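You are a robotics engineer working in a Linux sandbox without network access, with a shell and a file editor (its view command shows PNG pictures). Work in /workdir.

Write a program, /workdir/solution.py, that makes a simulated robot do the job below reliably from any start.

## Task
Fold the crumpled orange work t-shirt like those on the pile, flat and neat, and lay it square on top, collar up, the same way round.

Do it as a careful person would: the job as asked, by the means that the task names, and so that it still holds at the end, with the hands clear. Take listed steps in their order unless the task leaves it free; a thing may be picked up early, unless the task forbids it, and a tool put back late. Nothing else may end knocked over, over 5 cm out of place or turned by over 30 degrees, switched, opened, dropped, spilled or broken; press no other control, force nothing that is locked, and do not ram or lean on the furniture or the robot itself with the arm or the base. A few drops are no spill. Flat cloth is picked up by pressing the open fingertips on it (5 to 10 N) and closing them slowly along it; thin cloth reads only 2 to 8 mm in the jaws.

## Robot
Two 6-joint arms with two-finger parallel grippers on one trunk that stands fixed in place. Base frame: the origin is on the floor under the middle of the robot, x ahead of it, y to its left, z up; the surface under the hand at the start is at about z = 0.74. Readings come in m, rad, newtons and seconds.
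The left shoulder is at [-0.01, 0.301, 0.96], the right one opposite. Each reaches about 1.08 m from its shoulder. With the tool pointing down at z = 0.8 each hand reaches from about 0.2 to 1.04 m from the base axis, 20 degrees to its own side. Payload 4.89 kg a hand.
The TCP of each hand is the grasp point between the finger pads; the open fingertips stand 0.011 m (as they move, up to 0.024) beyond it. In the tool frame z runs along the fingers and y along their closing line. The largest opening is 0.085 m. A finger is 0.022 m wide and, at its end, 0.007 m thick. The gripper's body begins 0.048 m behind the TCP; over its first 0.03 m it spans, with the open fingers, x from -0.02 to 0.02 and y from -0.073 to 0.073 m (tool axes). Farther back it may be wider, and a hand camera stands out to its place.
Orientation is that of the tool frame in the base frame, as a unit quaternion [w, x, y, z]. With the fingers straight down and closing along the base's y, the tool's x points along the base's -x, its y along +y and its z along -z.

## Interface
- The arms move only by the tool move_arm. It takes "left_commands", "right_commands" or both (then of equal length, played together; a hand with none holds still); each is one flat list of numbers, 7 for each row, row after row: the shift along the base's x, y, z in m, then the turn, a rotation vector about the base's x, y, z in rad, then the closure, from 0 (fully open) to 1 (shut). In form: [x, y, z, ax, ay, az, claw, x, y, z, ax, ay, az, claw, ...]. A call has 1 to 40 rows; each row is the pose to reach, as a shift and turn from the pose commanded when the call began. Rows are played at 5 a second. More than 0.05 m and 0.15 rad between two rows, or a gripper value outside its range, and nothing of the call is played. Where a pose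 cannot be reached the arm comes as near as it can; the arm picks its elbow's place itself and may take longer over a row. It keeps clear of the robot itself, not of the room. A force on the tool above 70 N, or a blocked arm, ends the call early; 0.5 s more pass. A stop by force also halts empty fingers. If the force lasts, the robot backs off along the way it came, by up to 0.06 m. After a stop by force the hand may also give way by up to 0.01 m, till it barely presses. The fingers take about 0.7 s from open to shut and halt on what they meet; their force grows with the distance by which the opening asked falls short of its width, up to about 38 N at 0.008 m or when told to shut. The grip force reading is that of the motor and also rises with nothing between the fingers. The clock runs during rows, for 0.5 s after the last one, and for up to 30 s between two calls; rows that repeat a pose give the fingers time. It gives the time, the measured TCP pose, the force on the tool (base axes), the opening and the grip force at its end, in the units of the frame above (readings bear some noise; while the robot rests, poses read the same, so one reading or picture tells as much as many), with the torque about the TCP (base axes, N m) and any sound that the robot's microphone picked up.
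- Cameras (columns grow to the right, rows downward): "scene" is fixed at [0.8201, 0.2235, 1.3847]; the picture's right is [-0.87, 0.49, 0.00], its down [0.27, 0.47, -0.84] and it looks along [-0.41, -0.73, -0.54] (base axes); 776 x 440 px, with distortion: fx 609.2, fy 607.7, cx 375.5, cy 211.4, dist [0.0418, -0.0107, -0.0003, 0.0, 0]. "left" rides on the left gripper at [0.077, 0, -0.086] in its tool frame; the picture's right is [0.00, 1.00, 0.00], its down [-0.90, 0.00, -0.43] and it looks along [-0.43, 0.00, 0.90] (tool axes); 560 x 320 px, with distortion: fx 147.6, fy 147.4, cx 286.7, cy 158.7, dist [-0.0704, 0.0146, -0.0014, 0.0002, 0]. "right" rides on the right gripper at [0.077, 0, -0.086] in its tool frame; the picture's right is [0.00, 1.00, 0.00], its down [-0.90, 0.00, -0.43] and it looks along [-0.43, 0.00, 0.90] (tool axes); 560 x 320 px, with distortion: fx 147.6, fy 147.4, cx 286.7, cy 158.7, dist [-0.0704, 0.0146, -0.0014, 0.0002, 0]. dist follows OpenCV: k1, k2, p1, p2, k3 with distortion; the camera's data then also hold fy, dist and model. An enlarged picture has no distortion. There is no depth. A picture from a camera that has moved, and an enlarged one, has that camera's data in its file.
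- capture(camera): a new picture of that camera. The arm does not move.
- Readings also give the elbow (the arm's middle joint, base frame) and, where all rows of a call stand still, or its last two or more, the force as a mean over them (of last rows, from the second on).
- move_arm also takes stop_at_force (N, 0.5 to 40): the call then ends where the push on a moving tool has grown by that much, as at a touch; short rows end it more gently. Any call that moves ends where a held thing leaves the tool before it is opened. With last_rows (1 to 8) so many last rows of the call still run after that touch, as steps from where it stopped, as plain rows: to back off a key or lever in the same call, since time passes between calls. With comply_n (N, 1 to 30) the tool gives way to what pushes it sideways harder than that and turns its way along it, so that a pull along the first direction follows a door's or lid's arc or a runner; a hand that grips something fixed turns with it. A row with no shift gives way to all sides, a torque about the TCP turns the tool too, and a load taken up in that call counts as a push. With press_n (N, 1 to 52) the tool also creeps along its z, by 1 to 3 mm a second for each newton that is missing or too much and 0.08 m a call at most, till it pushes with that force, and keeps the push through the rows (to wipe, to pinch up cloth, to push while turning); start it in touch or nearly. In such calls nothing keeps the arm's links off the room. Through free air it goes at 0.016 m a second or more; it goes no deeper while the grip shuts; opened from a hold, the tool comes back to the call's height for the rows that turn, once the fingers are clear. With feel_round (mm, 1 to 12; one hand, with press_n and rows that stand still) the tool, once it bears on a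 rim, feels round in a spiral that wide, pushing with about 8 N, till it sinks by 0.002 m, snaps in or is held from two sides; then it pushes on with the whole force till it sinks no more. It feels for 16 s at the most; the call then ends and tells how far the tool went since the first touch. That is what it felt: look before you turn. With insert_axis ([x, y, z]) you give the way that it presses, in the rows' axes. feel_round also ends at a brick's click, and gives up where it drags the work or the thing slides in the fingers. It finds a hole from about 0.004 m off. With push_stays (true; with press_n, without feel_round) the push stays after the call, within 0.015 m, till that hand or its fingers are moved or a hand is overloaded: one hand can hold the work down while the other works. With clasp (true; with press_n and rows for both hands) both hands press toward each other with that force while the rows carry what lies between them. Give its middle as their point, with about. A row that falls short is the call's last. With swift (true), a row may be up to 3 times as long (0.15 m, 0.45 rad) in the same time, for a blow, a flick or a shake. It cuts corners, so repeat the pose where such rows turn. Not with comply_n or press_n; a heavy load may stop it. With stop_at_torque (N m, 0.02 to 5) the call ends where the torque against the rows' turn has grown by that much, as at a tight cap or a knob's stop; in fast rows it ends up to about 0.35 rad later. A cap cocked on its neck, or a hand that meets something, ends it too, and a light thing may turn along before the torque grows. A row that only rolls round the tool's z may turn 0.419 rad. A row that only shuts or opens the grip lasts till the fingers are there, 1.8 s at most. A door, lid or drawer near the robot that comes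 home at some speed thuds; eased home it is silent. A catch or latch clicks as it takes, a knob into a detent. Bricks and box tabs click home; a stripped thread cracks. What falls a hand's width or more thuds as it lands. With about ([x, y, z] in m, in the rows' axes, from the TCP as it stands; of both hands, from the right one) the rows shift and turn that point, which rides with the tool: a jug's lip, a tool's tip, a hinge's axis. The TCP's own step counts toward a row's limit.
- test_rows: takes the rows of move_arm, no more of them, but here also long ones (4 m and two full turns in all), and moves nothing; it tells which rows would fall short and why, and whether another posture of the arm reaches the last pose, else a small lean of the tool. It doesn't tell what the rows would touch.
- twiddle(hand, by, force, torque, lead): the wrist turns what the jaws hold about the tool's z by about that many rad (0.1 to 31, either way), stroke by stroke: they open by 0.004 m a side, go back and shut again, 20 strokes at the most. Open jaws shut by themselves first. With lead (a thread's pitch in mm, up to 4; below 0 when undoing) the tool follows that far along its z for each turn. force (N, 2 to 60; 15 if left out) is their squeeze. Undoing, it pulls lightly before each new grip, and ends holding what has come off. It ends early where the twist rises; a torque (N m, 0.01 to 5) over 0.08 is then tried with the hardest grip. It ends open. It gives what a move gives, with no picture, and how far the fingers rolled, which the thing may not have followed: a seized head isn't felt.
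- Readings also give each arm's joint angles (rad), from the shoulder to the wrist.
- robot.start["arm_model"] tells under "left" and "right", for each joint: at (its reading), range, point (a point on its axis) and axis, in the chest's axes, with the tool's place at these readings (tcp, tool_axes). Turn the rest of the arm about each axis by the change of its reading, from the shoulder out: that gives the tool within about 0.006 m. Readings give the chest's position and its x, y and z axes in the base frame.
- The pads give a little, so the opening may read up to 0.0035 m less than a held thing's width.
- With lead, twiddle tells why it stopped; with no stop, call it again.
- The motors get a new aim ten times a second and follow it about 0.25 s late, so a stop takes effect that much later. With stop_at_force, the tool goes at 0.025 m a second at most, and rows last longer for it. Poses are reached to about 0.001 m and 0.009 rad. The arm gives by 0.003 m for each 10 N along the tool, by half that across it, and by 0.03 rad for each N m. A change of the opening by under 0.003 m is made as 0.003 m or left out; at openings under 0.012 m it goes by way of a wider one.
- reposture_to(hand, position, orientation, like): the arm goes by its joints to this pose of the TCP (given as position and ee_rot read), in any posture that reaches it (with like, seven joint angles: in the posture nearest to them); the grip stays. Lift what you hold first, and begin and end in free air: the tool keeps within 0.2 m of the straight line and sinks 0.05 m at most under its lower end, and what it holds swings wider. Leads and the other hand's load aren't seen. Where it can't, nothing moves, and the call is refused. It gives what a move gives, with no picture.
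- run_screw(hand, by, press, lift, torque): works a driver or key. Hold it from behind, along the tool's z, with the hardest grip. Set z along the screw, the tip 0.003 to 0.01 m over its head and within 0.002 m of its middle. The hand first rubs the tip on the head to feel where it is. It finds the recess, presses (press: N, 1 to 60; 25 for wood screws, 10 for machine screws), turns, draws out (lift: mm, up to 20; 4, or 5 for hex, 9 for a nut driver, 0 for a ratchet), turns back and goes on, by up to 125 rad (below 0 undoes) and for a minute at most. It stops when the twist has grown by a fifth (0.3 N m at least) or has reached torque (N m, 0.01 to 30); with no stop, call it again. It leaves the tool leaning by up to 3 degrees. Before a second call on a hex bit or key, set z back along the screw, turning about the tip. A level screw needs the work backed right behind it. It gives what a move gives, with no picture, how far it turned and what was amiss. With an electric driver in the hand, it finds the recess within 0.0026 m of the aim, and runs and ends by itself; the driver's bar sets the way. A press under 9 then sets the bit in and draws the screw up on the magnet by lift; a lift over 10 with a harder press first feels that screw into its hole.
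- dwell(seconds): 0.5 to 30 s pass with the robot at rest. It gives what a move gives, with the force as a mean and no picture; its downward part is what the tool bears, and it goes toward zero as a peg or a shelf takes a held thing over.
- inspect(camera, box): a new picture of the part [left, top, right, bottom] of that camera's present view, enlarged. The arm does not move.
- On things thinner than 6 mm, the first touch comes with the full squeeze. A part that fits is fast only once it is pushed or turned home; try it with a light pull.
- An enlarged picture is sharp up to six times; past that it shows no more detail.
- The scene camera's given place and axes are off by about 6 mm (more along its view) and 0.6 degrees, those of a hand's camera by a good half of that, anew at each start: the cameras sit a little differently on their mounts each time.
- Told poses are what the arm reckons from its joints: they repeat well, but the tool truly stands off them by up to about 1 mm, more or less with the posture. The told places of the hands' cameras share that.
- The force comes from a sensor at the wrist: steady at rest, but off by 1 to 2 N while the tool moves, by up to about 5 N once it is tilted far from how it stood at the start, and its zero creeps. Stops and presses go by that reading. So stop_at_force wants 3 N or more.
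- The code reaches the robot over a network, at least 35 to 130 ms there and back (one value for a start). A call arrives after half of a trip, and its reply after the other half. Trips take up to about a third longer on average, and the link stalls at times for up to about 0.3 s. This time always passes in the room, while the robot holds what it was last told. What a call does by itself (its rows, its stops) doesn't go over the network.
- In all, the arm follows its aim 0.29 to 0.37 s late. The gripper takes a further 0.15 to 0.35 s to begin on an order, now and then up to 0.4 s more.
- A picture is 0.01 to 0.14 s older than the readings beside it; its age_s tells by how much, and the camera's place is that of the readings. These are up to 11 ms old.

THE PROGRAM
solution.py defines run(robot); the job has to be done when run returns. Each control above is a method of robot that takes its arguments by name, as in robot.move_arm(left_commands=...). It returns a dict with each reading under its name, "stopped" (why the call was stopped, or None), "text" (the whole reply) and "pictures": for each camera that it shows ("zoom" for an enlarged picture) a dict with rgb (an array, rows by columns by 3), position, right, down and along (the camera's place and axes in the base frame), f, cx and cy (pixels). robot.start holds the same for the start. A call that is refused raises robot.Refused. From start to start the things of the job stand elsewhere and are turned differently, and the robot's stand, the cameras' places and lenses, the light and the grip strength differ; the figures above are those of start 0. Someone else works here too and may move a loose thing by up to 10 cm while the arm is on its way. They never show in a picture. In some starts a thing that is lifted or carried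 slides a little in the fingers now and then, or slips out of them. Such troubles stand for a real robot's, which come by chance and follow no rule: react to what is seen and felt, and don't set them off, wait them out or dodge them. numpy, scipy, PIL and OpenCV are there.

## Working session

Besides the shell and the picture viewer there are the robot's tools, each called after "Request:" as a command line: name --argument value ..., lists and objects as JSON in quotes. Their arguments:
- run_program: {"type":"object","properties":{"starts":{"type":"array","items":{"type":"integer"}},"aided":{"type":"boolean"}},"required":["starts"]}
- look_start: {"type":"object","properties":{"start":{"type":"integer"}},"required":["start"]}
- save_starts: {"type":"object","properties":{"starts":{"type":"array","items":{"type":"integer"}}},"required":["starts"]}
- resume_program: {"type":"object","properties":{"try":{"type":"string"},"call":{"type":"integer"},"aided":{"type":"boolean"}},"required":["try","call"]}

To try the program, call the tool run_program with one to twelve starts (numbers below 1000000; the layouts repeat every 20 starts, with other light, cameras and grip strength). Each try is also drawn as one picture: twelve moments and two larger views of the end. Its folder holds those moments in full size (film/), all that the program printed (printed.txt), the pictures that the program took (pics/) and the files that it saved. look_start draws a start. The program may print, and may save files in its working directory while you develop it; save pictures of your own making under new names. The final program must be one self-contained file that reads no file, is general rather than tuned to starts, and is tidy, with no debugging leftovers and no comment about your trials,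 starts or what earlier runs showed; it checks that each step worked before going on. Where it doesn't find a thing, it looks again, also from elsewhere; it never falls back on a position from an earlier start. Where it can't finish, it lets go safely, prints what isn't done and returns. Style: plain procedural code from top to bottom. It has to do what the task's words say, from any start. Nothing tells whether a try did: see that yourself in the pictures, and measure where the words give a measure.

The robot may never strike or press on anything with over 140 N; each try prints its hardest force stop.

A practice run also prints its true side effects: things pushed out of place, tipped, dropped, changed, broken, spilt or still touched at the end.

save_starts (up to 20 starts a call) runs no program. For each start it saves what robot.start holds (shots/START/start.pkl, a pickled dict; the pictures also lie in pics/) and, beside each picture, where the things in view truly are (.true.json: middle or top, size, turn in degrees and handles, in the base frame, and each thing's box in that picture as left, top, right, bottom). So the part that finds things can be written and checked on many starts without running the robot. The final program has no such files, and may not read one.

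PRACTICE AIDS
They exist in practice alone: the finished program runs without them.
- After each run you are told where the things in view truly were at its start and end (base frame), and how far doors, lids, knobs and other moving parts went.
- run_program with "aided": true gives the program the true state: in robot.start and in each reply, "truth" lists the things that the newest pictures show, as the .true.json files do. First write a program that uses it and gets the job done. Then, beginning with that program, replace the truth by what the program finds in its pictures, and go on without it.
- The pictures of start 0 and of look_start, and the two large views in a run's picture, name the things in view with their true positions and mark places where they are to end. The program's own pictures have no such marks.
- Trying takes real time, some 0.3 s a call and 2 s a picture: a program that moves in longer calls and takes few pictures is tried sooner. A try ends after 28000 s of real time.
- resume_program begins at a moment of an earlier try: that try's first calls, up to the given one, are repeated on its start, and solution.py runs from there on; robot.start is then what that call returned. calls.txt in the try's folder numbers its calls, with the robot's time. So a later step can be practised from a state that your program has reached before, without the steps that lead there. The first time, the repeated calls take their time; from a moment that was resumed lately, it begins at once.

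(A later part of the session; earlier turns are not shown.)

```bash
cd /workdir/dev; cat see.py
```

```text
# ---------------------------------------------------------------- seeing

RES = 0.002
X_TOP, Y_LEFT, ROWS, COLS = 1.3, 1.3, 600, 1300


def spin(a):
    return np.array([[np.cos(a), -np.sin(a)], [np.sin(a), np.cos(a)]])


def place(pose, uv):
    return np.asarray(uv, float) @ spin(pose[2]).T + pose[:2]


def unplace(pose, xy):
    return (np.asarray(xy, float) - pose[:2]) @ spin(pose[2])


def project(pic, points):
    d = np.asarray(points, float) - pic["position"]
    depth = np.maximum(d @ pic["along"], 1e-3)
    x, y = d @ pic["right"] / depth, d @ pic["down"] / depth
    r2 = x * x + y * y
    ok = (depth > 0.01) & (r2 < 6)
    if "dist" in pic:
        k1, k2, p1, p2, k3 = pic["dist"]
        r2 = np.minimum(r2, 6)
        g = 1 + k1 * r2 + k2 * r2 ** 2 + k3 * r2 ** 3
        x, y = x * g + 2 * p1 * x * y + p2 * (r2 + 2 * x * x), y * g + p1 * (r2 + 2 * y * y) + 2 * p2 * x * y
    return np.where(ok, pic["f"] * x + pic["cx"], -999), np.where(ok, pic.get("fy", pic["f"]) * y + pic["cy"], -999)


def to_cell(xy):
    xy = np.asarray(xy, float)
    return np.stack([(Y_LEFT - xy[..., 1]) / RES, (X_TOP - xy[..., 0]) / RES], -1)


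def to_world(cell):
    cell = np.asarray(cell, float)
    return np.stack([X_TOP - cell[..., 1] * RES, Y_LEFT - cell[..., 0] * RES], -1)


GRID = to_world(np.stack(np.meshgrid(np.arange(COLS), np.arange(ROWS)), -1))


def top_view(pic, z):
    """The picture as a map of the level z, seen from straight above."""
    u, v = project(pic, np.dstack([GRID, np.full((ROWS, COLS), z)]))
    return cv2.remap(np.ascontiguousarray(pic["rgb"]), u.astype(np.float32), v.astype(np.float32), cv2.INTER_LINEAR).astype(np.float32)


def orange(view):
    """Where the map shows orange cloth; the edge is put half way between its colour and that of the wood."""
    r, g, b = cv2.split(cv2.GaussianBlur(view, (0, 0), 0.8) + 1)
    red = (r - g) / (r + g)
    sure = (red > 0.24) & (r > 2 * b) & (r > 30)
    near = cv2.dilate(sure.astype(np.uint8), np.ones((9, 9), np.uint8)) > 0
    around = (cv2.dilate(sure.astype(np.uint8), np.ones((41, 41), np.uint8)) > 0) & ~near & (r > 60) & (r > b)
    if sure.sum() < 200 or around.sum() < 200:
        return sure
    return near & (r > 30) & (red > min(0.26, (np.median(red[sure]) + np.median(red[around])) / 2))


def blobs(mask, least=0.004):
    """Outlines of the mask's patches in the base frame, the largest first."""
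    mask = cv2.morphologyEx(mask.astype(np.uint8), cv2.MORPH_CLOSE, np.ones((3, 3), np.uint8))
    found = [to_world(c[:, 0]) for c in cv2.findContours(mask, cv2.RETR_EXTERNAL, cv2.CHAIN_APPROX_NONE)[0]]
    return sorted([c for c in found if area(c) > least], key=lambda c: -area(c))


def area(ring):
    return cv2.contourArea(np.asarray(ring, np.float32))


def fill(ring):
    return cv2.fillPoly(np.zeros((ROWS, COLS), np.uint8), [np.round(to_cell(ring)).astype(np.int32)], 1) > 0


def resample(ring, step):
    ring = np.vstack([ring, ring[:1]])
    s = np.r_[0, np.cumsum(np.linalg.norm(np.diff(ring, axis=0), axis=1))]
    t = np.arange(0, s[-1], step)
    return np.c_[np.interp(t, s, ring[:, 0]), np.interp(t, s, ring[:, 1])]


def outward(ring):
    d = np.roll(ring, -1, 0) - np.roll(ring, 1, 0)
    turn = np.sum(ring[:, 0] * np.roll(ring[:, 1], -1) - ring[:, 1] * np.roll(ring[:, 0], -1))
    return np.sign(turn) * np.c_[d[:, 1], -d[:, 0]] / np.maximum(np.linalg.norm(d, axis=1), 1e-9)[:, None]


def mirrored(half):
    return resample(np.array(half + [(-u, v) for u, v in half[-2::-1]]), STEP)


# The outlines of the flat shirt (its cut) and of a folded one: u runs across from the middle, v toward the collar.
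STEP = 0.007
CUT = mirrored([(0.24, 0), (0.24, 0.39), (0.287, 0.382), (0.358, 0.51), (0.195, 0.612), (0.084, 0.662), (0.069, 0.678), (0.04, 0.661), (0, 0.655)])
FOLDED = mirrored([(0.136, -0.186), (0.141, -0.176), (0.143, 0.138), (0.132, 0.146), (0.084, 0.159), (0.071, 0.172), (0.05, 0.161), (0, 0.159)])
CUT_OUT = outward(CUT)
CUT_WORTH = np.where(CUT[:, 1] > 0.65, 3.0, np.where(CUT[:, 1] > 0.375, 1.0, 0.6))
KNOTS = np.array([(u, v) for u in np.arange(-0.36, 0.37, 0.12) for v in np.arange(0, 0.73, 0.12) if abs(u) < 0.3 or 0.3 < v < 0.65])


def bends(uv):
    """The ways in which the cloth may give at these points of the cut, each at its usual size."""
    uv = np.atleast_2d(uv)
    bumps = np.exp(-np.sum((uv[:, None] - KNOTS) ** 2, -1) / (2 * 0.11 ** 2))
    return np.c_[0.008 * bumps, 0.03 * uv[:, 0], 0.03 * (uv[:, 1] - 0.35)]


FLAT_SHAPE = (CUT, bends(CUT), CUT_WORTH)
FOLDED_SHAPE = (FOLDED, 0.002 * FOLDED, np.ones(len(FOLDED)))


def on_table(fit, uv):
    """Where a point of the cut lies."""
    uv = np.asarray(uv, float)
    return place(fit["pose"], uv + (bends(uv) @ fit["bend"]).reshape(uv.shape))


def snug(shape, pose, pts, normals):
    """Lays a shape, slightly bent, along an outline, and scores how much of it is met."""
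    edge, ways, worth = shape
    count = ways.shape[1]
    bend = np.zeros((count, 2))
    for width in np.repeat([0.03, 0.02, 0.014, 0.01, 0.007], 3):
        q, qn = unplace(pose, pts), normals @ spin(pose[2])
        bent = edge + ways @ bend
        out = outward(bent)
        i = cKDTree(np.c_[bent, 0.02 * out]).query(np.c_[q, 0.02 * qn])[1]
        n, gap = out[i], q - bent[i]
        off = np.sum(gap * n, 1)
        dist = np.hypot(off, np.maximum(0, np.linalg.norm(gap, axis=1) - STEP))
        met = np.exp(-0.5 * (dist / width) ** 2) * np.clip(np.sum(qn * n, 1), 0, 1) ** 4
        w = met * worth[i] / (0.004 + 0.6 * width) ** 2
        J = np.c_[n, q[:, 0] * n[:, 1] - q[:, 1] * n[:, 0], ways[i] * n[:, :1], ways[i] * n[:, 1:]]
        stiff = np.r_[1e3, 1e3, 1e2, np.ones(2 * count)]
        step = np.linalg.solve(J.T @ (J * w[:, None]) + np.diag(stiff), J.T @ (w * off) - np.r_[0, 0, 0, bend.T.ravel()])
        pose = np.r_[place(pose, step[:2]), pose[2] + step[2]]
        bend = bend + step[3:].reshape(2, -1).T
    dist, j = cKDTree(bent).query(q)
    beyond = (np.sum((q - bent[j]) * out[j], 1) > 0) * np.clip(dist / 0.03 - 0.5, 0, 1)
    score = STEP * np.sum(met * worth[i] - beyond) - 0.008 * np.sum(bend ** 2)
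    shown = cKDTree(np.c_[q, 0.012 * qn]).query(np.c_[bent, 0.012 * out])[0] < 0.012
    return {"pose": pose, "bend": bend, "score": score, "met": STEP * met.sum(), "shown": shown}


def fit_shirt(ring):
    """The place of the cut that explains most of an outline: its edges vote, and the best guesses are refined."""
    pts = resample(ring, STEP)
    normals, middle, cell = outward(pts), pts.mean(0), 0.012
    guesses = []
    for a in np.radians(np.arange(0, 360, 6)):
        i, j = np.nonzero(normals @ spin(a) @ CUT_OUT.T > 0.93)
        shift = pts[i] - middle - (CUT[j] - [0, 0.35]) @ spin(a).T
        votes = np.histogram2d(*shift.T, bins=60, range=[[-30 * cell, 30 * cell]] * 2, weights=CUT_WORTH[j])[0]
        votes = cv2.GaussianBlur(votes, (0, 0), 1.3)
        at = np.unravel_index(votes.argmax(), votes.shape)
        guesses.append((votes.max(), np.r_[middle + (np.array(at) - 29.5) * cell - spin(a) @ [0, 0.35], a]))
    fits = [snug(FLAT_SHAPE, pose, pts, normals) for _, pose in sorted(guesses, key=lambda g: -g[0])[:20]]
    return max(fits, key=lambda f: f["score"])


def shown(fit, u_from, u_to, v_from, v_to):
    """The share of this stretch of the cut's edge that the outline shows."""
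    u, v = CUT.T
    return fit["shown"][(u >= min(u_from, u_to)) & (u <= max(u_from, u_to)) & (v >= v_from) & (v <= v_to)].mean()


def shade(view):
    """Blue over red: higher in the work shirt than in those on the pile, and much higher in the lettering."""
    r, _, b = cv2.split(cv2.GaussianBlur(view, (0, 0), 1) + 1)
    return b / r


def lettering(view, chest):
    """The points of dark lettering within a mask."""
    inside = cv2.erode(chest.astype(np.uint8), np.ones((7, 7), np.uint8)) > 0
    if inside.sum() < 100:
        return np.zeros((0, 2))
    r, _, b = (view[inside] + 1).T
    return GRID[inside][(r < 0.85 * np.median(r)) & (b / r > 1.5 * np.median(b / r))]


def creased(view, part):
    """The area within a mask that lies in the shade of sharp creases."""
    red = view[..., 0]
    ink = shade(view) > 1.35 * np.median(shade(view)[part])
    plain = (part & (cv2.dilate(ink.astype(np.uint8), np.ones((7, 7), np.uint8)) == 0)).astype(np.float32)
    fine, broad = [cv2.GaussianBlur(red * plain, (0, 0), s) / (cv2.GaussianBlur(plain, (0, 0), s) + 1e-6) for s in (1.5, 8)]
    return np.sum((plain > 0) & (fine < 0.9 * broad)) * RES ** 2


def box(u, v_from, v_to):
    return np.array([(-u, v_from), (u, v_from), (u, v_to), (-u, v_to)])


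def inset(ring, xy, depth):
    """The point on the table nearest to xy that lies at least this deep within an outline."""
    deep = cv2.distanceTransform(fill(ring).astype(np.uint8), cv2.DIST_L2, 5) * RES
    inner = GRID[deep >= min(depth, deep.max())]
    return inner[(np.linalg.norm(inner - xy, axis=1) + (inner[:, 0] < S["front"] + 0.025)).argmin()]


def tip(ring, toward):
    """A spot just within the outline's farthest point on the table in a direction."""
    cloth = GRID[fill(ring)]
    on_top = cloth[:, 0] > S["front"] + 0.02
    cloth = cloth[on_top] if on_top.any() else cloth
    end = cloth[(cloth @ toward).argmax()]
    return cloth[np.linalg.norm(cloth - end, axis=1) < 0.04].mean(0)


def pile_in(pic, guess=None):
    """The pile's pose, with v toward its collar, or None; near a guess, a part of its outline is enough."""
    fits = []
    for ring in blobs(orange(top_view(pic, PILE_TOP - 0.009)), 0.07):
        pts = resample(ring, STEP)
        if guess is not None:
            fits += [fit for fit in [snug(FOLDED_SHAPE, guess, pts, outward(pts))] if fit["met"] > 0.55]
        if area(ring) < 0.125:
            middle, _, degrees = cv2.minAreaRect(ring.astype(np.float32))
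            turned = [snug(FOLDED_SHAPE, np.r_[middle, np.radians(degrees + a)], pts, outward(pts)) for a in (0, 90, 180, 270)]
            fits += [fit for fit in turned if fit["met"] > 0.85]
    if not fits:
        return None
    x, y, turn = max(fits, key=lambda fit: fit["met"])["pose"]
    return np.array([x, y, np.arctan2(np.sin(turn), np.cos(turn))])


def pile_cover(pic):
    """What the pile hides of the table's map in this picture."""
    foot = place(S["pile"], box(PILE_WIDTH / 2 + 0.018, -PILE_LENGTH / 2 - 0.018, PILE_LENGTH / 2 + 0.012))
    eye = np.asarray(pic["position"])
    top = eye[:2] + (foot - eye[:2]) * (eye[2] - TABLE) / (eye[2] - PILE_TOP)
    return fill(cv2.convexHull(np.vstack([foot, top]).astype(np.float32))[:, 0])


def cloth_in(pic):
    """The table's map from a picture, and the outlines of the loose cloth in it, the largest first."""
    view = top_view(pic, TABLE + 0.005)
    return view, blobs(orange(view) & ~pile_cover(pic))


def room_in(pic):
    """The x of the table's front edge, and the near right corner of the bin on it."""
    r, _, b = cv2.split(cv2.GaussianBlur(top_view(pic, TABLE), (0, 0), 2) + 1)
    warmth = (r - b) / (r + b)
    top = blobs((warmth > 0.13) & (r > 40))[0]
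    front = np.percentile(top[np.abs(top[:, 1] - S["pile"][1] - 0.2) < 0.3, 0], 20)
    x, y = GRID[..., 0], GRID[..., 1]
    blue = blobs((warmth < -0.1) & (b > 35) & (x > front) & (x < front + 0.68) & (y > S["pile"][1]), 0.02)
    return front, blue[0].min(0) if blue else np.array([front, top[:, 1].max()])


def halved(view, ring, pose):
    """Measures the shirt folded in half near this pose: a frame on the fold below the collar, and the length; None if it is untidy."""
    u, v = unplace(pose, ring).T
    along_fold = (u > -0.09) & (u < 0.18) & (v < 0.12)
    if along_fold.sum() < 100 or v.max() < 0.3:
        return None
    slope, level = np.polyfit(u[along_fold], v[along_fold], 1)
    rough = np.std(v[along_fold] - slope * u[along_fold])
    pose = np.r_[place(pose, [0, level]), pose[2] + np.arctan(slope)]
    pts = resample(ring, STEP)
    upper = unplace(pose, pts)[:, 1] > 0.24
    fit = snug(FLAT_SHAPE, np.r_[place(pose, [0, -FOLD_AT]), pose[2]], pts[upper], outward(pts)[upper])
    pose[:2] = place(pose, [unplace(pose, on_table(fit, [0, 0.66]))[0], 0])
    u, v = unplace(pose, ring).T
    length, side = v[np.abs(u) < 0.1].max(initial=0), u[(v > 0.015) & (v < 0.045)].max(initial=0)
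    shoulders = v[np.abs(np.abs(u) - 0.18) < 0.04].max(initial=0)
    creases = creased(view, fill(place(pose, box(0.15, 0.015, 0.255))))
    log("half", pose, "creases", creases * 1e4, "length", length, "rough", rough, "sides", side, u[(v > 0.015) & (v < 0.045)].min(initial=0), "shoulders", shoulders, "collar", shown(fit, -0.11, 0.11, 0.64, 0.7))  # DEV
    in_shape = 0.345 < length < 0.383 and side > 0.18 and shoulders < 0.355 and shown(fit, -0.11, 0.11, 0.64, 0.7) > 0.6
    return {"pose": pose, "length": length} if in_shape and rough < 0.006 and creases < 8e-4 else None


def on_pile(pic):
    """The map of the pile's top, and the outline of the work shirt where it lies on it (None if it doesn't)."""
    view = top_view(pic, PILE_TOP + 0.015)
    own = cv2.morphologyEx((orange(view) & (shade(view) > S["pile shade"] + 0.022)).astype(np.uint8), cv2.MORPH_OPEN, np.ones((5, 5), np.uint8))
    top = fill(place(S["pile"], FOLDED))
    found = [ring for ring in blobs(own) if np.sum(fill(ring) & top) * RES ** 2 > 0.025]
    return view, found[0] if found else None


def overhang(ring):
    """By how much an outline stands out over a folded shirt in the pile's place, along its left, right, fold and collar edges."""
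    q = unplace(S["pile"], ring)
    edges = []
    for axis, sign, spots in ((0, -1, np.arange(-0.16, 0.115, 0.015)), (0, 1, np.arange(-0.16, 0.115, 0.015)),
                              (1, -1, np.arange(-0.11, 0.115, 0.01)), (1, 1, np.r_[-0.115, -0.1, -0.04:0.045:0.02, 0.1, 0.115])):
        ends = [[(sign * p[np.abs(p[:, 1 - axis] - at) < 0.006, axis]).max(initial=0) for at in spots] for p in (q, FOLDED)]
        edges.append(np.subtract(*ends))
    return edges


def faults(view, ring, margin):
    """What is amiss with the shirt on the pile, or comes within this margin of being so."""
    if ring is None:
        return ["it is not on the pile"]
    edges = overhang(ring)
    level = np.array([np.median(edge) for edge in edges]) - [0, 0, 0, 0.004]
    u, v = unplace(S["pile"], ring).T
    farthest = np.array([-u.min(), u.max(), -v.min(), v.max()]) - np.repeat([PILE_WIDTH, PILE_LENGTH], 2) / 2
    letters = unplace(S["pile"], lettering(view, fill(ring) & fill(place(S["pile"], box(0.12, -0.12, 0.07)))))
    creases = creased(view, fill(place(S["pile"], box(0.115, -0.16, 0.07))))
    log("PACKET", S["n"], S["pile"], "creases", creases * 1e4, "level", level, "min", np.array([e.min() for e in edges]), "far", farthest, "print", len(letters) * RES ** 2 * 1e4, letters.mean(0) if len(letters) else None)  # DEV
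    checks = {"its size is off": np.abs(level.reshape(2, 2).sum(1)).max() > 0.023 - margin,
              "its edges are off the pile's": max(np.abs(level).max(), farthest.max() - 0.002) > 0.023 - margin,
              "it is not square": min(edge.min() for edge in edges) < -0.03,
              "something sticks out": (farthest - level).max() > 0.015 - margin / 2,
              "it is creased": creases > 10e-4,
              "its front does not show in the middle": len(letters) * RES ** 2 < 7e-4 or abs(letters[:, 0].mean()) > 0.025}
    return [fault for fault, found in checks.items() if found]
```

```bash
cd /workdir/dev; cat move.py
```

```text
# ---------------------------------------------------------------- moving

def begin(robot):
    S.update(log=open("log.txt", "w"), t0=time.time(), n=0, calls=0); robot = Counted(robot)  # DEV
    S.update(robot=robot, last=robot.dwell(seconds=0.5), pos={}, rot={}, claw={})
    for h in HANDS:
        adopt_pose(h)
        S["claw"][h] = float(np.clip(1 - S["last"][h + "_gripper_width"] / 0.085, 0, 1))
        if S["claw"][h] > 0.85: S["claw"][h] = 1.0  # DEV


def adopt_pose(h):
    w, x, y, z = S["last"][h + "_ee_rot"]
    S["pos"][h], S["rot"][h] = np.array(S["last"][h + "_position"], float), Rotation.from_quat([x, y, z, w])


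def tool(yaw=0.0, tilt=0.0, toward=0.0):
    """Fingers down and turned by yaw, then leaned by tilt so that they point toward an azimuth (degrees)."""
    a = np.radians(toward)
    lean = Rotation.from_rotvec(np.radians(tilt) * np.array([np.sin(a), -np.cos(a), 0]))
    return lean * Rotation.from_euler("z", yaw, degrees=True) * Rotation.from_quat([0, 1, 0, 0])


def strain(h, pos, rot):
    """By how much the wrist is too far from its shoulder, or too near it, for this pose."""
    along = rot.apply([0, 0, 1])
    wrist = np.asarray(pos) - 0.242 * along
    d = wrist[:2] - ARM_BASE[h]
    r = max(np.linalg.norm(d), 0.14)
    a = np.arctan2(d[1], d[0]) + SIDE[h] * np.arcsin(0.134 / r)
    link = np.cross(along, [-np.sin(a), np.cos(a), 0])
    link /= max(np.linalg.norm(link), 1e-6)
    span = np.hypot(np.sqrt(r * r - 0.134 ** 2) - 0.1 * (link[0] * np.cos(a) + link[1] * np.sin(a)), wrist[2] - 0.1 * link[2] - 0.96)
    return max(0, span - 0.795, 0.34 - np.hypot(r, max(0, wrist[2] - 1.15)))


def aim(h, pos, yaw, claw=None):
    """A waypoint that puts the shut fingertips at pos, as nearly straight down as the arm's reach allows."""
    d = np.asarray(pos)[:2] - ARM_BASE[h]
    tilts = range(0, 91, 3) if np.linalg.norm(d) > 0.4 else range(0, -46, -3)
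    rots = [tool(yaw, t, np.degrees(np.arctan2(d[1], d[0]))) for t in tilts]
    return min([(pos - rot.apply([0, 0, 0.024]), rot, claw) for rot in rots], key=lambda w: strain(h, *w[:2]))


def commands(paths):
    return {h + "_commands": [float(v) for pos, rot, claw in path for v in (*(pos - S["pos"][h]), *(rot * S["rot"][h].inv()).as_rotvec(), claw)]
            for h, path in paths.items()}


def play(paths, **options):
    """Plays a list of (position, rotation, closure) for each hand; a row that falls short is passed over."""
    count, done = len(next(iter(paths.values()))), 0
    while done < count:
        lead = route({h: [path[done]] for h, path in paths.items()})
        rows = {h: (lead[h] + path[done + 1:])[:40] for h, path in paths.items()}
        reply = S["last"] = S["robot"].move_arm(**commands(rows), **options)
        short = [int(row) for key in reply if "out of reach" in key for row in re.findall(r"row (\d+)", str(reply[key]))]
        for key in reply:  # DEV
            if "reach" in key or "sound" in key: log("    !", key[:12], str(reply[key])[:120], [np.round(reply[h + "_position"], 3).tolist() for h in paths])  # DEV
        for h in paths:
            played = min([len(rows[h])] + short)
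            S["pos"][h], S["rot"][h], S["claw"][h] = rows[h][played - 1]
            if short or reply["stopped"] or "press_n" in options:
                adopt_pose(h)
        if reply["stopped"]:
            log("    ! stopped", reply["stopped"])  # DEV
            return False
        done += max(1, played + 1 - len(lead[h]))
    return not short


def route(goals, step=0.048):
    """Rows along waypoints (position, rotation, closure), equally many for each hand; None keeps a value."""
    here = {h: (S["pos"][h], S["rot"][h], S["claw"][h]) for h in goals}
    paths = {h: [] for h in goals}
    for k in range(max(len(way) for way in goals.values())):
        there, turn, count = {}, {}, 1
        for h, way in goals.items():
            asked = (list(way[k] if k < len(way) else ()) + [None] * 3)[:3]
            there[h] = [old if new is None else new for old, new in zip(here[h], asked)]
            there[h][0] = np.array(there[h][0], float)
            turn[h] = (there[h][1] * here[h][1].inv()).as_rotvec()
            count = max(count, int(np.ceil(max(np.linalg.norm(there[h][0] - here[h][0]) / step, np.linalg.norm(turn[h]) / 0.14) - 1e-6)))
        for h in goals:
            (p0, r0, c0), (p1, _, c1) = here[h], there[h]
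            paths[h] += [(p0 + (p1 - p0) * f, Rotation.from_rotvec(turn[h] * f) * r0, float(np.clip(c0 + (c1 - c0) * f, 0, 1))) for f in np.arange(1, count + 1) / count]
        here = there
    return paths


def go(goals, step=0.048, **options):
    return play(route(goals, step), **options)


def in_reach(goals):
    """Whether the arms can follow these waypoints without meeting each other; nothing moves."""
    paths = {h: path[::-1 - len(path) // 40][::-1] for h, path in route(goals).items()}
    text = S["robot"].test_rows(**commands(paths))["text"]
    if "every row is in reach" not in text or "fall short" in text: log("    ? test", text[:200].replace("\n", " "))  # DEV
    return "fall short" not in text


def raised(h, z):
    """A waypoint straight above the hand, at least at the height z."""
    return (np.r_[S["pos"][h][:2], max(z, S["pos"][h][2])],)


def holds(h):
    return S["last"][h + "_gripper_width"] > 0.0012


def let_go(hands, claw=0.4):
    go({h: [(None, None, claw), ()] for h in hands})


def fingertips(claw):
    """How far the fingertips stand beyond the TCP at this closure."""
    s = (0.0425 * (1 - claw) - 0.0048) / 0.05715
    return 0.024 - 0.05715 * (1 - np.sqrt(1 - s * s))


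def bearing(h, xy):
    """The yaw in degrees at which the arm's last joint stands in the middle of its range."""
    d = np.asarray(xy)[:2] - ARM_BASE[h]
    return np.degrees(np.arctan2(d[1], d[0]) + SIDE[h] * np.arcsin(min(1, 0.134 / np.linalg.norm(d))))


def pinch_pose(h, xy, turn=0.0, wanted=90, aside=-1.0):
    """A pose in which both fingertips meet the table, closing as nearly across a line of this turn as the arm allows.

    The wrist keeps at least aside toward the hand's own side. Gives the rotation, the yaw against the line and the strain."""
    options, neutral = [], bearing(h, xy)
    for yaw in range(-135, 136, 15):
        for tilt in range(-45, 46, 5):
            rot = tool(turn + yaw, tilt, turn + yaw)
            along = rot.apply([0, 0, 1])
            short = strain(h, np.r_[xy, TABLE + 0.05] - 0.024 * along, rot) + max(0, aside + SIDE[h] * 0.266 * along[1])
            short += abs(turn + yaw - neutral) > 150 or abs(turn + yaw) > 170
            options.append((abs(abs(yaw) - 90) + 0.6 * abs(tilt) + 10 * (yaw * wanted < 0) + 5000 * short, rot, yaw, short))
    return min(options, key=lambda option: option[0])[1:]


def reachable(h, xy):
    return pinch_pose(h, xy)[2] < 0.01


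def pinch(spots, level=TABLE, claw=0.55):
    """Presses the parted fingertips on the cloth at each hand's (xy, rotation) and closes them slowly.

    Tells whether all hold cloth; None if the spots are out of reach."""
    def over(h, up):
        xy, rot = spots[h]
        return np.r_[xy, level + up + 0.011 * abs(rot.apply([1, 0, 0])[2])] - fingertips(claw) * rot.apply([0, 0, 1])

    approach = {h: [raised(h, 0.92), (over(h, 0.14) - 0.03 * rot.apply([0, 0, 1]) * [1, 1, 0], rot, claw), (over(h, 0.035),), ()] for h, (_, rot) in spots.items()}
    if not in_reach(approach):
        return None
    go(approach)
    if any(np.linalg.norm(S["last"][h + "_position"] - over(h, 0.035)) > 0.015 for h in spots):
        status("pinch not reached")  # DEV
        return None
    go({h: [(over(h, 0.006),)] for h in spots}, step=0.02, stop_at_force=8)
    play({h: [(S["pos"][h], S["rot"][h], c) for c in [claw, *np.linspace(claw, 1, 6), 1.0, 1.0]] for h in spots}, press_n=7)
    status("closed")  # DEV
    go({h: [(S["pos"][h] + [0, 0, 0.012],), ()] for h in spots}, step=0.005)
    status("pinched")  # DEV
    return all(holds(h) for h in spots)


def take_line(a, b, claw=0.55):
    """Pinches a with the left hand and b with the right; the nearer hand leans aside if it must. Gives the line, or None."""
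    turn = np.degrees(np.arctan2(b[0] - a[0], a[1] - b[1]))
    spots, nearer = dict(zip(HANDS, (a, b))), HANDS[int(b[0] < a[0])]
    crossed = abs(a[0] - b[0]) > 0.33 and SIDE[nearer] * spots[nearer][1] < -0.05
    for _ in range(2):
        for aside in (-1.0, 0.06, 0.11, 0.16)[int(crossed):]:
            poses = {h: pinch_pose(h, p, turn, aside=aside if h == nearer else -1.0) for h, p in spots.items()}
            log("take", a, b, turn, aside, np.array([poses[h][1:] for h in HANDS]))  # DEV
            held = pinch({h: (spots[h], poses[h][0]) for h in HANDS}, claw=claw)
            if held is not None:
                line = {"middle": (a + b) / 2, "turn": turn, "length": np.linalg.norm(a - b), "yaw": {h: poses[h][1] for h in HANDS}}
                return line if held else None
        go({h: parked(h) for h in HANDS})
    return None


def carry(line, stations, step=0.048, first=0.0):
    """Moves the held line through stations of (x, y, height, turn in degrees, added length); tells if both hands still hold.

    Before that the hands rise by first, as they stand."""
    ways = {h: [(S["pos"][h] + [0, 0, first],)] if first else [] for h in HANDS}
    for x, y, z, turn, more in stations:
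        for h in HANDS:
            xy = [x, y] + spin(np.radians(turn)) @ [0, SIDE[h] * (line["length"] + more) / 2]
            ways[h].append(aim(h, np.r_[xy, z], line["yaw"][h] + turn, 1.0))
    go(ways, step)
    return all(holds(h) for h in HANDS) and not S["last"]["stopped"]


def between(a, b, count):
    return list(np.linspace(a, b, count + 1)[1:])


def lift(line, station):
    """Raises a freshly pinched line to a station."""
    low = np.array([*line["middle"], TABLE + 0.1, line["turn"], 0])
    return carry(line, between(low, station, 4) + [station], first=0.07)


def tauten(most):
    """Parts the hands along y, by this much at most, till the cloth between them pulls; gives their distance."""
    go({h: [(S["pos"][h] + [0, SIDE[h] * max(most, 0.005) / 2, 0],)] for h in HANDS}, step=0.02, stop_at_force=3)
    status("taut")  # DEV
    return np.linalg.norm(fingertip("left") - fingertip("right"))


def lay(line, drop, x_from, x_to, y, taut):
    """Lets the held cloth hang free, draws it from x_from to x_to while it sinks onto the table, and lets go."""
    first = np.array([x_from, y, TABLE + drop + 0.01, 0, taut])
    here = np.r_[(fingertip("left") + fingertip("right")) / 2, 0, taut]
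    if not carry(line, between(here, first + [0, 0, 0.02, 0, 0], 2) + [first] * 3):
        return False
    status("hanging")  # DEV
    last = np.array([x_to - 0.025 * np.sign(x_to - x_from), y, TABLE + 0.03, 0, taut])
    if not carry(line, between(first, last, 5) + [(x_to, y, TABLE + 0.016, 0, max(0, taut - 0.03))] * 2):
        return False
    status("down")  # DEV
    let_go(HANDS)
    return True


def fingertip(h):
    return S["pos"][h] + S["rot"][h].apply([0, 0, 0.024])


def sweep(h, points, yaw, claw):
    """Waypoints that take one hand's fingertips through these points."""
    points = [fingertip(h)] + [np.array(p, float) for p in points]
    return [aim(h, p, yaw, claw) for a, b in zip(points, points[1:]) for p in between(a, b, 1 + int(np.linalg.norm(b - a) / 0.19))]


def parked(h):
    return [raised(h, 0.95), ([0.42, SIDE[h] * 0.62, 1.15], tool(), 0.0)]
```

```bash
cd /workdir/dev; head -c 29000 job.py
```

```text
# ---------------------------------------------------------------- looking

LIMIT = 5200  # DEV


def look(h, near, y, z, least_tilt=0):
    """A picture from above that shows the table from x = near on; the other hand makes room unless it holds the shirt."""
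    options = []
    for inward in np.arange(0, 0.31, 0.05):
        for tilt in range(least_tilt, 45, 4):
            rot = tool(0, tilt, 0)
            eye = [near + (z - TABLE) * np.tan(np.radians(21 - tilt)), y + inward * np.sign(ARM_BASE[h][1] - y), z]
            pos = eye - rot.apply([0.077, 0, -0.086])
            options.append((5000 * strain(h, pos, rot) + tilt + 100 * inward, pos, rot))
    goals = {h: [raised(h, 0.95), (*min(options, key=lambda option: option[0])[1:], 0.0), ()]}
    if S["claw"][OTHER[h]] < 1:
        goals[OTHER[h]] = parked(OTHER[h])
    go(goals)
    reply = S["robot"].capture(camera=h)  # DEV
    S["truth"] = truth(reply); return reply["pictures"][h]  # DEV
    return S["robot"].capture(camera=h)["pictures"][h]


def enlarge(h, pic, xy, margin):
    """An enlarged picture of the part of the table around these points."""
    low, high = np.min(xy, 0) - margin, np.max(xy, 0) + margin
    u, v = project(pic, [(x, y, TABLE) for x in (low[0], high[0]) for y in (low[1], high[1])])
    rows, cols = pic["rgb"].shape[:2]
    part = [np.clip(u.min(), 0, cols - 61), np.clip(v.min(), 0, rows - 61), np.clip(u.max(), 60, cols - 1), np.clip(v.max(), 60, rows - 1)]
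    return S["robot"].inspect(camera=h, box=[int(edge) for edge in part])["pictures"]["zoom"]


def survey():
    """Finds the pile, the table's front edge and the bin."""
    for h, near, y in (("right", 0.22, -0.45), ("right", 0.32, -0.75), ("right", 0.32, -0.1), ("left", 0.25, 0.3)):
        pic = look(h, near, y, 1.41)
        keep("survey", pic)  # DEV
        S["pile"] = pile_in(pic)
        if S["pile"] is not None:
            S["front"], S["bin"] = room_in(pic)
            found = cloth_in(pic)[1]
            S["shirt y"] = found[0][:, 1].mean() if found else S["pile"][1] + 0.5
            log("survey", S["pile"], S["front"], S["bin"], S["shirt y"])  # DEV
            return True
    return False


def look_at_pile():
    pic = look("right", S["pile"][0] - 0.25, S["pile"][1], 1.33)
    pic = enlarge("right", pic, place(S["pile"], FOLDED), 0.11)
    keep("pile", pic)  # DEV
    return pic


def find_pile():
    """Measures the pile's place and shade anew; tells whether it was seen."""
    for shift in (0, -0.08, 0.16):
        S["pile"][0] += shift
        pic = look_at_pile()
        seen = pile_in(pic, S["pile"])
        log("pile", S["pile"], seen)  # DEV
        if seen is not None:
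            S["pile"] = seen
            S["pile shade"] = np.median(shade(top_view(pic, PILE_TOP))[fill(place(seen, box(0.08, -0.15, 0.08)))])
            return True
    S["pile"][0] -= 0.08
    return False


def find_shirt(near=None):
    """The table's map and the shirt's outline, seen from above it; the outline is None if it isn't found."""
    places = [S["shirt y"]] + [S["pile"][1] + dy for dy in (0.3, 0.9, -0.1)]
    for tries_left in range(3, -1, -1):
        y = places.pop(0)
        hand = "left" if y > 0.05 else "right"
        pic = look(hand, max(0.22, S["front"] - 0.02), y, 1.36, 12) if near is None else look(hand, near, y, 1.3)
        moved = pile_in(pic)
        if moved is not None and 0.04 < np.linalg.norm(moved[:2] - S["pile"][:2]) < 0.14 and abs(moved[2] - S["pile"][2]) < 0.6:
            log("pile moved", moved)  # DEV
            S["pile"] = moved
        found = cloth_in(pic)[1]
        if not found:
            continue
        S["shirt y"] = (found[0][:, 1].min() + found[0][:, 1].max()) / 2
        if abs(S["shirt y"] - y) < 0.2 or not tries_left:
            pic = enlarge(hand, pic, found[0], 0.06)
            keep("shirt", pic)  # DEV
            view, closer = cloth_in(pic)
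            return view, (closer or found)[0]
        places.insert(0, S["shirt y"])
    return None, None


# ---------------------------------------------------------------- spreading

def pile_left():
    return S["pile"][1] + PILE_WIDTH / 2


def free_middle():
    """The y of the free table between the pile and the bin, as near to the robot's middle as may be."""
    return min(max(0, pile_left() + 0.45), S["bin"][1] - 0.3)


def take_heap(ring):
    """Closes a hand in the top of a heap; gives the hand and its yaw, or None."""
    middle = ring.mean(0)
    h = "left" if middle[1] > 0 else "right"
    go({h: [raised(h, 1.0), (np.r_[middle, 0.95], tool(), 0.0), (np.r_[middle, 0.83],), (None, None, 0.5), (None, None, 1.0), ()], OTHER[h]: parked(OTHER[h])})
    status("heap")  # DEV
    return (h, 0) if holds(h) else None


def take_spot(h, spot, level=TABLE):
    """Pinches the cloth with one hand; gives the hand and its yaw, or None."""
    rot, yaw, _ = pinch_pose(h, spot, wanted=-90 * SIDE[h])
    log("spot", h, spot, yaw)  # DEV
    held = pinch({h: (spot, rot)}, level)
    if held is False:
        let_go([h])
    return (h, yaw) if held else None


def take_end(ring, attempt):
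    """Pinches the shirt at its far end or, where that has not helped, at another."""
    for degrees in [(0, 20, 180, -20)[attempt % 4], 180, 80, -80]:
        spot = tip(ring, spin(np.radians(degrees)) @ [1, 0])
        h = "left" if spot[1] > 0 else "right"
        if reachable(h, spot):
            go({OTHER[h]: parked(OTHER[h])})
            return take_spot(h, spot)
    return None


def trail(h, yaw, hang, run, low):
    """Lets the shirt hang from one hand, then trails it toward that hand's side; gives about where its tail lies, or None."""
    x, y = max(0.52, S["front"] + 0.18), min(max(0, pile_left() + 0.3), S["bin"][1] - 0.1)
    up = np.r_[fingertip(h)[:2], max(fingertip(h)[2], 1.0)]
    go({h: sweep(h, [up, (x, y, TABLE + hang + 0.1)], yaw, 1.0) + [(), ()], OTHER[h]: parked(OTHER[h])})
    status("hung")  # DEV
    if holds(h):
        go({h: sweep(h, [(x, y, TABLE + hang), (x, y + SIDE[h] * run, TABLE + low)], yaw, 1.0)})
    S["shirt y"] = y + SIDE[h] * 0.15
    return np.array([x, y + SIDE[h] * 0.08]) if holds(h) else None


def take_tail(h, about):
    """Pinches the end of the shirt that the other hand trails; gives the hand and its yaw, or None."""
    for _ in range(2):
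        pic = look(h, about[0] - 0.24, about[1] + SIDE[h] * 0.18, 1.26)
        keep("tail", pic)  # DEV
        found = cloth_in(pic)[1]
        if not found or not holds(OTHER[h]):
            return None
        ring = min(found, key=lambda ring: np.linalg.norm(ring - about, axis=1).min())
        held = take_spot(h, tip(ring, np.array([0, SIDE[h]])))
        if held:
            return held
    return None


def unravel(held, passes, bunched=False):
    """Passes the held shirt from hand to hand by its lowest points, which leads to two opposite corners, and lays it out by them."""
    yaws = {}
    for left in range(passes - 1, -1, -1):
        if held is None:
            return False
        h, yaws[h] = held[0], held[1]
        about = trail(h, yaws[h], *((0.54, 0.45, 0.16) if bunched and left else (0.8, 0.55, 0.33)))
        held = None if about is None else take_tail(OTHER[h], about)
        if held and left:
            go({OTHER[h]: [raised(OTHER[h], 0.95)], h: [(S["pos"][h] - [0, SIDE[h] * 0.06, 0],)]})
            let_go([h], 0.0)
    if held is None:
        return False
    yaws[held[0]] = held[1]
    x, y = max(0.42, S["front"] + 0.06), free_middle()
    S["shirt y"] = y
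    line = {"length": np.linalg.norm(fingertip("left") - fingertip("right")) - 0.02, "yaw": yaws}
    go({h: sweep(h, [np.r_[fingertip(h)[:2], TABLE + 0.2]], yaws[h], 1.0) for h in HANDS})
    if not carry(line, [(x + 0.25, y, TABLE + z, 0, 0) for z in (0.3, 0.55, 0.55)]):
        return False
    line["length"] = tauten(0.85 - line["length"]) - 0.03
    log("stretch", line["length"])  # DEV
    return lay(line, 0.46, x + 0.46, x, y, 0.0)


def side_spots(fit, ring, s, by_sleeve=False):
    """The hem corner and the shoulder (or the top of the sleeve) of one side."""
    return [inset(ring, on_table(fit, uv), 0.009) for uv in ((s * 0.225, 0.02), (s * 0.255, 0.557) if by_sleeve else (s * 0.185, 0.598))]


def left_first(spots):
    return sorted(spots, key=lambda p: -p[1])


def clean_sides(fit, ring):
    """The sides whose hem corner and shoulder lie open and in reach, the nearer first."""
    if area(ring) < 0.17 or fit["score"] < (0.55 if shown(fit, -0.18, 0.18, 0.6, 0.7) > 0.65 else 1.15):
        return []
    sides = [s for s in (-1, 1) if shown(fit, s * 0.23, s * 0.25, 0.04, 0.33) > 0.55 and shown(fit, s * 0.07, s * 0.2, 0.6, 0.7) > 0.5
             and all(reachable(h, p) for h, p in zip(HANDS, left_first(side_spots(fit, ring, s))))]
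    return sorted(sides, key=lambda s: place(fit["pose"], [s, 0])[0])


def spread(fit, ring, s):
    """Lifts the shirt by one side and lays it out flat, away from the robot; taken by its near side, it is turned over."""
    turns_over = s * np.cos(fit["pose"][2]) < 0
    by_sleeve = turns_over and shown(fit, s * 0.2, s * 0.29, 0.54, 0.62) > 0.7 and on_table(fit, (s * 0.255, 0.557))[0] > S["front"] + 0.02
    hem, top = side_spots(fit, ring, s, by_sleeve)
    line = take_line(*left_first([hem, top]))
    if line is None:
        return False
    half, collar, drop = line["length"] / 2, 0.125 if by_sleeve else 0.085, 0.6 if by_sleeve else 0.56
    left, right, best = (half + collar, half + 0.02, -0.08) if top[1] > hem[1] else (half + 0.02, half + collar, 0.08)
    y = min(max(best, pile_left() + right + 0.03), S["bin"][1] - max(left + 0.015, half + (0.14 if line["yaw"]["left"] < 0 else 0.065)))
    x = max(0.87, S["front"] + 0.495) + 0.015 * by_sleeve
    S["shirt y"] = y + (left - right) / 2
    log("spread", s, "over", turns_over, "sleeve", by_sleeve, x, y)  # DEV
    return lift(line, np.array([0.5, y, TABLE + drop + 0.04, 0, 0.025])) and lay(line, drop, x - drop - 0.02, x, y, 0.025)


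def set_down():
    """Puts down on the free table whatever a hand still holds, and opens both hands."""
    holding = [h for h in HANDS if S["claw"][h] == 1 and holds(h)]
    low = all(fingertip(h)[2] < TABLE + 0.08 for h in holding)
    shut = [h for h in HANDS if S["claw"][h] > 0.5 and (low or h not in holding[:1])]
    if shut:
        let_go(shut, 0.2)
    if holding and not low:
        h = holding[0]
        x, y, _ = S["rot"][h].apply([-1, 0, 0]) * [1, 1, 0] + S["rot"][h].apply([0, 1, 0])[[1, 0, 2]] * [1, -1, 0]
        middle = np.array([max(0.52, S["front"] + 0.2), free_middle()])
        way = [np.r_[fingertip(h)[:2], 1.25], np.r_[middle, 1.55], np.r_[middle, 1.35], np.r_[middle + [0, SIDE[h] * 0.25], TABLE + 0.07]]
        go({h: sweep(h, way, np.degrees(np.arctan2(y, x)), 1.0), OTHER[h]: parked(OTHER[h])})
        let_go([h], 0.0)
        S["shirt y"] = middle[1]


# ---------------------------------------------------------------- folding

def fold_spots(fit, ring):
    """The two ends of the line that halves the shirt, the one for the left hand first."""
    q, spots = unplace(fit["pose"], ring), []
    for s in (-1, 1):
        v = unplace(fit["pose"], on_table(fit, [s * 0.24, FOLD_AT]))[1]
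        spots.append(place(fit["pose"], [s * ((s * q[np.abs(q[:, 1] - v) < 0.01, 0]).max(initial=0) - 0.015), v]))
    return spots


def lies_flat(fit, ring):
    edges = [shown(fit, s * 0.23, s * 0.25, 0.05, 0.34) for s in (-1, 1)] + [shown(fit, -0.22, 0.22, -0.01, 0.005), shown(fit, -0.18, 0.18, 0.6, 0.7)]
    lengths = np.linalg.norm(on_table(fit, [(-0.15, 0.632), (0.15, 0.632)]) - on_table(fit, [(-0.15, 0), (0.15, 0)]), axis=1)
    width = np.linalg.norm(np.subtract(*fold_spots(fit, ring)))
    log("  edges", np.array(edges), "lengths", lengths, "width", width)  # DEV
    return fit["score"] > 1.4 and min(edges) > 0.6 and area(ring) > 0.275 and lengths.min() > 0.605 and width > 0.385


def pile_stand():
    """The y at which both hands reach all of the pile's top."""
    return max(S["pile"][1], ARM_BASE["left"][1] + 0.13 - np.sqrt(1.03 ** 2 - (S["pile"][0] + 0.11 - ARM_BASE["left"][0]) ** 2))


def look_at_half(pose):
    S["shirt y"] = pose[1]
    view, ring = find_shirt(pose[0] - 0.07)
    if S["truth"]: log("  truth", unplace(pose, np.array(S["truth"]["own_corners"] + [S["truth"]["neck"]])[:, :2]))  # DEV
    return None if ring is None else halved(view, ring, pose)


def fold_in_half(line):
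    """Lifts the shirt by its middle and lays it down doubled, beside where the pile will stand; gives its measures, or None."""
    y = max(pile_stand() + 0.43, min(pile_stand() + 0.48, S["bin"][1] - 0.3))
    before_bin = y > S["bin"][1] - 0.27
    x = max(0.32, S["front"] + 0.035) if before_bin else max(0.42, S["front"] + 0.04)
    x_from = min(x + 0.44, S["bin"][0] - 0.01 if before_bin else 2, ARM_BASE["right"][0] + np.sqrt(1.06 ** 2 - (y - 0.23 - ARM_BASE["right"][1]) ** 2))
    S["shirt y"] = y
    if not lift(line, np.array([np.clip(x + 0.25, 0.5, 0.72), y, TABLE + 0.46, 0, 0.01])):
        return None
    taut = tauten(0.5 - line["length"]) - 0.008 - line["length"]
    log("taut", line["length"], taut, "from", x_from - x)  # DEV
    return look_at_half(np.array([x - 0.012, y, -np.pi / 2])) if lay(line, 0.38, x_from, x, y, taut) else None


def push_pile(goal):
    """Slides the pile along the table to this place with the right hand's parted fingers, low against its side."""
    shift = goal - S["pile"][:2]
    s = np.sign(shift[1])
    rot = tool(np.degrees(S["pile"][2]) + 90 + 90 * s)
    touch = place(S["pile"], [s * (PILE_WIDTH / 2 + 0.013), -0.015])

    def at(xy, back, z):
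        return np.r_[xy - [0, s * back], z + fingertips(0)], rot, 0.0

    go({"right": [raised("right", 0.95), at(touch, 0.045, 0.93), at(touch, 0.04, 0.77), ()]})
    go({"right": [at(touch, 0.03, TABLE + 0.007)]}, stop_at_force=10)
    low = max(TABLE + 0.007, S["pos"]["right"][2] - fingertips(0))
    go({"right": [at(touch, 0, low), at(touch + shift, 0, low), ()]}, step=0.016)
    status("pushed")  # DEV
    go({"right": [at(touch + shift, 0.035, low + 0.006), at(touch + shift, 0.05, 0.93)]})
    S["pile"][:2] = goal


def return_pile():
    """Pushes the pile back to where it stood; tells whether its outline is there."""
    for pushes_left in (2, 1, 0):
        if abs(S["pile"][1] - S["home"][1]) > 0.015:
            push_pile(S["home"][:2])
        outlines = blobs(orange(top_view(look_at_pile(), PILE_TOP - 0.009)), 0.07)
        if not outlines:
            return False
        u, v = unplace(S["home"], min(outlines, key=lambda ring: np.linalg.norm(ring.mean(0) - S["home"][:2]))).T
        off = np.array([-u.min(), u.max(), -v.min()]) - [PILE_WIDTH / 2, PILE_WIDTH / 2, PILE_LENGTH / 2]
        log("home", S["home"], off)  # DEV
        if not 0.03 < off[0] < 0.2 or not pushes_left:
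            return np.abs(off).max() < 0.035
        S["pile"][1] = S["home"][1] + off[0]


def fold_onto_pile(half):
    """Lifts the doubled shirt by its right crease and lays it on the pile so that both sides are turned under."""
    for retry in range(3):
        near, far = 0.016, 0.62 - half["length"] - 0.01 * retry
        line = take_line(place(half["pose"], [0.138, far]), place(half["pose"], [0.138, near]), claw=0.48)
        if line is None:
            return False
        # A thin grip at the far end has missed the hem, which lies underneath.
        if S["last"]["left_gripper_width"] > 0.004 or retry == 2:
            break
        let_go(HANDS)

    def at(u, z, more=0.012):
        v = (near + far - half["length"]) / 2 + 0.003
        return np.array([*place(S["pile"], [u, v]), PILE_TOP + z, np.degrees(S["pile"][2]), more])

    up = np.r_[line["middle"] + [0, 0.03], at(0, 0.5)[2:]]
    if not lift(line, up) or not carry(line, between(up, at(0.12, 0.53), 3) + [at(0.12, 0.51)] * 2):
        return False
    status("hanging")  # DEV
    shot("scene", "hang")  # DEV
    r = S["robot"].capture(camera="right"); keep("hangr", r["pictures"]["right"]); log("  truth", truth(r) and truth(r)["own_corners"])  # DEV
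    under = between(at(0.12, 0.51), at(-0.08, 0.27), 3) + [at(-0.26, 0.26), at(-0.18, 0.275)]
    over = between(at(-0.18, 0.275), at(0.108, 0.045), 4) + [at(0.128, 0.025, 0)] * 2
    if not carry(line, under + over, step=0.03):
        return False
    status("down")  # DEV
    let_go(HANDS)
    go({h: [raised(h, 1.0)] for h in HANDS})
    return True


def stack(half, margin):
    """Draws the pile within reach of both hands, folds the doubled shirt onto it and pushes it back.

    Gives what is amiss, and a spot of the shirt if it lies on the pile."""
    if not find_pile():
        return ["the pile was not found"], None
    S.setdefault("home", S["pile"].copy())
    if pile_stand() > S["pile"][1] + 0.01:
        push_pile(np.array([S["home"][0], pile_stand()]))
        find_pile()
    for _ in range(2):
        half = half and look_at_half(half["pose"])
        laid = half and fold_onto_pile(half)
        set_down()
        if laid:
            break
    view, ring = on_pile(look_at_pile())
    if S["truth"]: log("  truth", unplace(S["pile"], np.array(S["truth"]["own_corners"] + [S["truth"]["neck"]])[:, :2]), S["truth"]["top_z"])  # DEV
    amiss = faults(view, ring, margin)
    spot = None if ring is None else unplace(S["pile"], inset(ring, place(S["pile"], [0.09, 0.1]), 0.025))
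    if not return_pile():
        amiss.append("the pile is not in its place")
    log("AMISS", amiss)  # DEV
    return amiss, None if spot is None else place(S["pile"], spot)


def fold_shirt():
    """Works on the shirt, one step after each look, till it lies neatly on the pile; gives what is amiss in the end."""
    amiss, unravels, spreads, misses, in_heap = ["the shirt is not folded"], 0, 0, 0, True
    while S["last"]["clock"] < PATIENCE:
        view, ring = find_shirt()
        if ring is None:
            return ["the shirt was not found"]
        fit = fit_shirt(ring)
        front_up = len(lettering(view, fill(ring) & fill(on_table(fit, box(0.12, 0.4, 0.56))))) * RES ** 2 > 4e-4
        sides = clean_sides(fit, ring) if spreads < 5 else []
        status("LOOK")  # DEV
        log("  fit", S["n"], fit["pose"], "score", fit["score"], "area", area(ring), "print", int(front_up), "sides", sides)  # DEV
        if lies_flat(fit, ring) and front_up and misses < 2:
            line = take_line(*fold_spots(fit, ring))
            misses = 0 if line else misses + 1
            half = line and fold_in_half(line)
            if half:
                amiss, spot = stack(half, 0.004 if S["last"]["clock"] < PATIENCE / 2 else 0.0)
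                if not amiss or S["last"]["clock"] > PATIENCE - 250:
                    return amiss
                if spot is not None:
                    unravel(take_spot("right", spot, PILE_TOP + 0.008), 2)
            unravels, spreads = int(bool(half) and spot is not None), 0
        elif sides:
            spread(fit, ring, sides[0])
            spreads, misses = spreads + 1, 0
        elif in_heap and np.ptp(ring, axis=0).max() < 0.36:
            held = take_heap(ring)
            in_heap, misses = held is None and misses < 1, misses + (held is None)
            unravels = int(unravel(held, 2, bunched=True))
        else:
            done = unravel(take_end(ring, max(0, unravels - 1) + misses), 1 if unravels and not spreads and unravels % 3 else 2)
            unravels, spreads, misses = (unravels + 1, 0, 0) if done else (0, 0, misses + 1)
        set_down()
    return amiss


def stereo(tag):  # DEV
    for dx, dy in ((-0.08, 0.0), (0.06, 0.0), (0.0, 0.1)):  # DEV
        pic = look("right", S["pile"][0] - 0.18 + dx, S["pile"][1] + dy, 1.2)  # DEV
        keep("st" + tag, enlarge("right", pic, place(S["pile"], FOLDED), 0.06))  # DEV
    log("TOP", tag, S["truth"] and (S["truth"]["top_z"], S["truth"]["centre"], S["truth"]["corners"]))  # DEV
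def pat():  # DEV
    stereo("a")  # DEV
    rot = tool(np.degrees(S["pile"][2]) + 180)  # DEV
    for u in (0.112, -0.112):  # DEV
        way = []  # DEV
        for v in (-0.125, -0.08, 0.07):  # DEV
            xy = place(S["pile"], [u, v])  # DEV
            way += [(np.r_[xy, 0.87], rot, 0.0), (np.r_[xy, 0.83],), (np.r_[xy, PILE_TOP + 0.024],), (), (np.r_[xy, 0.87],)]  # DEV
        go({"right": [(np.r_[place(S["pile"], [u, -0.125]), 0.95], rot, 0.0)] + way + [raised("right", 1.0)]})  # DEV
        r = S["robot"].capture(camera="right"); log("TOP", u, truth(r) and (truth(r)["top_z"], truth(r)["centre"]))  # DEV
    stereo("b")  # DEV
def run(robot):
    begin(robot)
    try:
        amiss = fold_shirt() if survey() else ["the pile was not found"]
        if not amiss and S["last"]["clock"] < 450: pat()  # DEV
    except robot.Refused as refusal:
        amiss = [f"a move was refused ({refusal})"]
        for h in HANDS:
            adopt_pose(h)
        set_down()
    go({h: parked(h) for h in HANDS})
    status("END")  # DEV
    print("Not done: " + "; ".join(amiss) + "." if amiss else "The shirt lies folded on the pile.")
```

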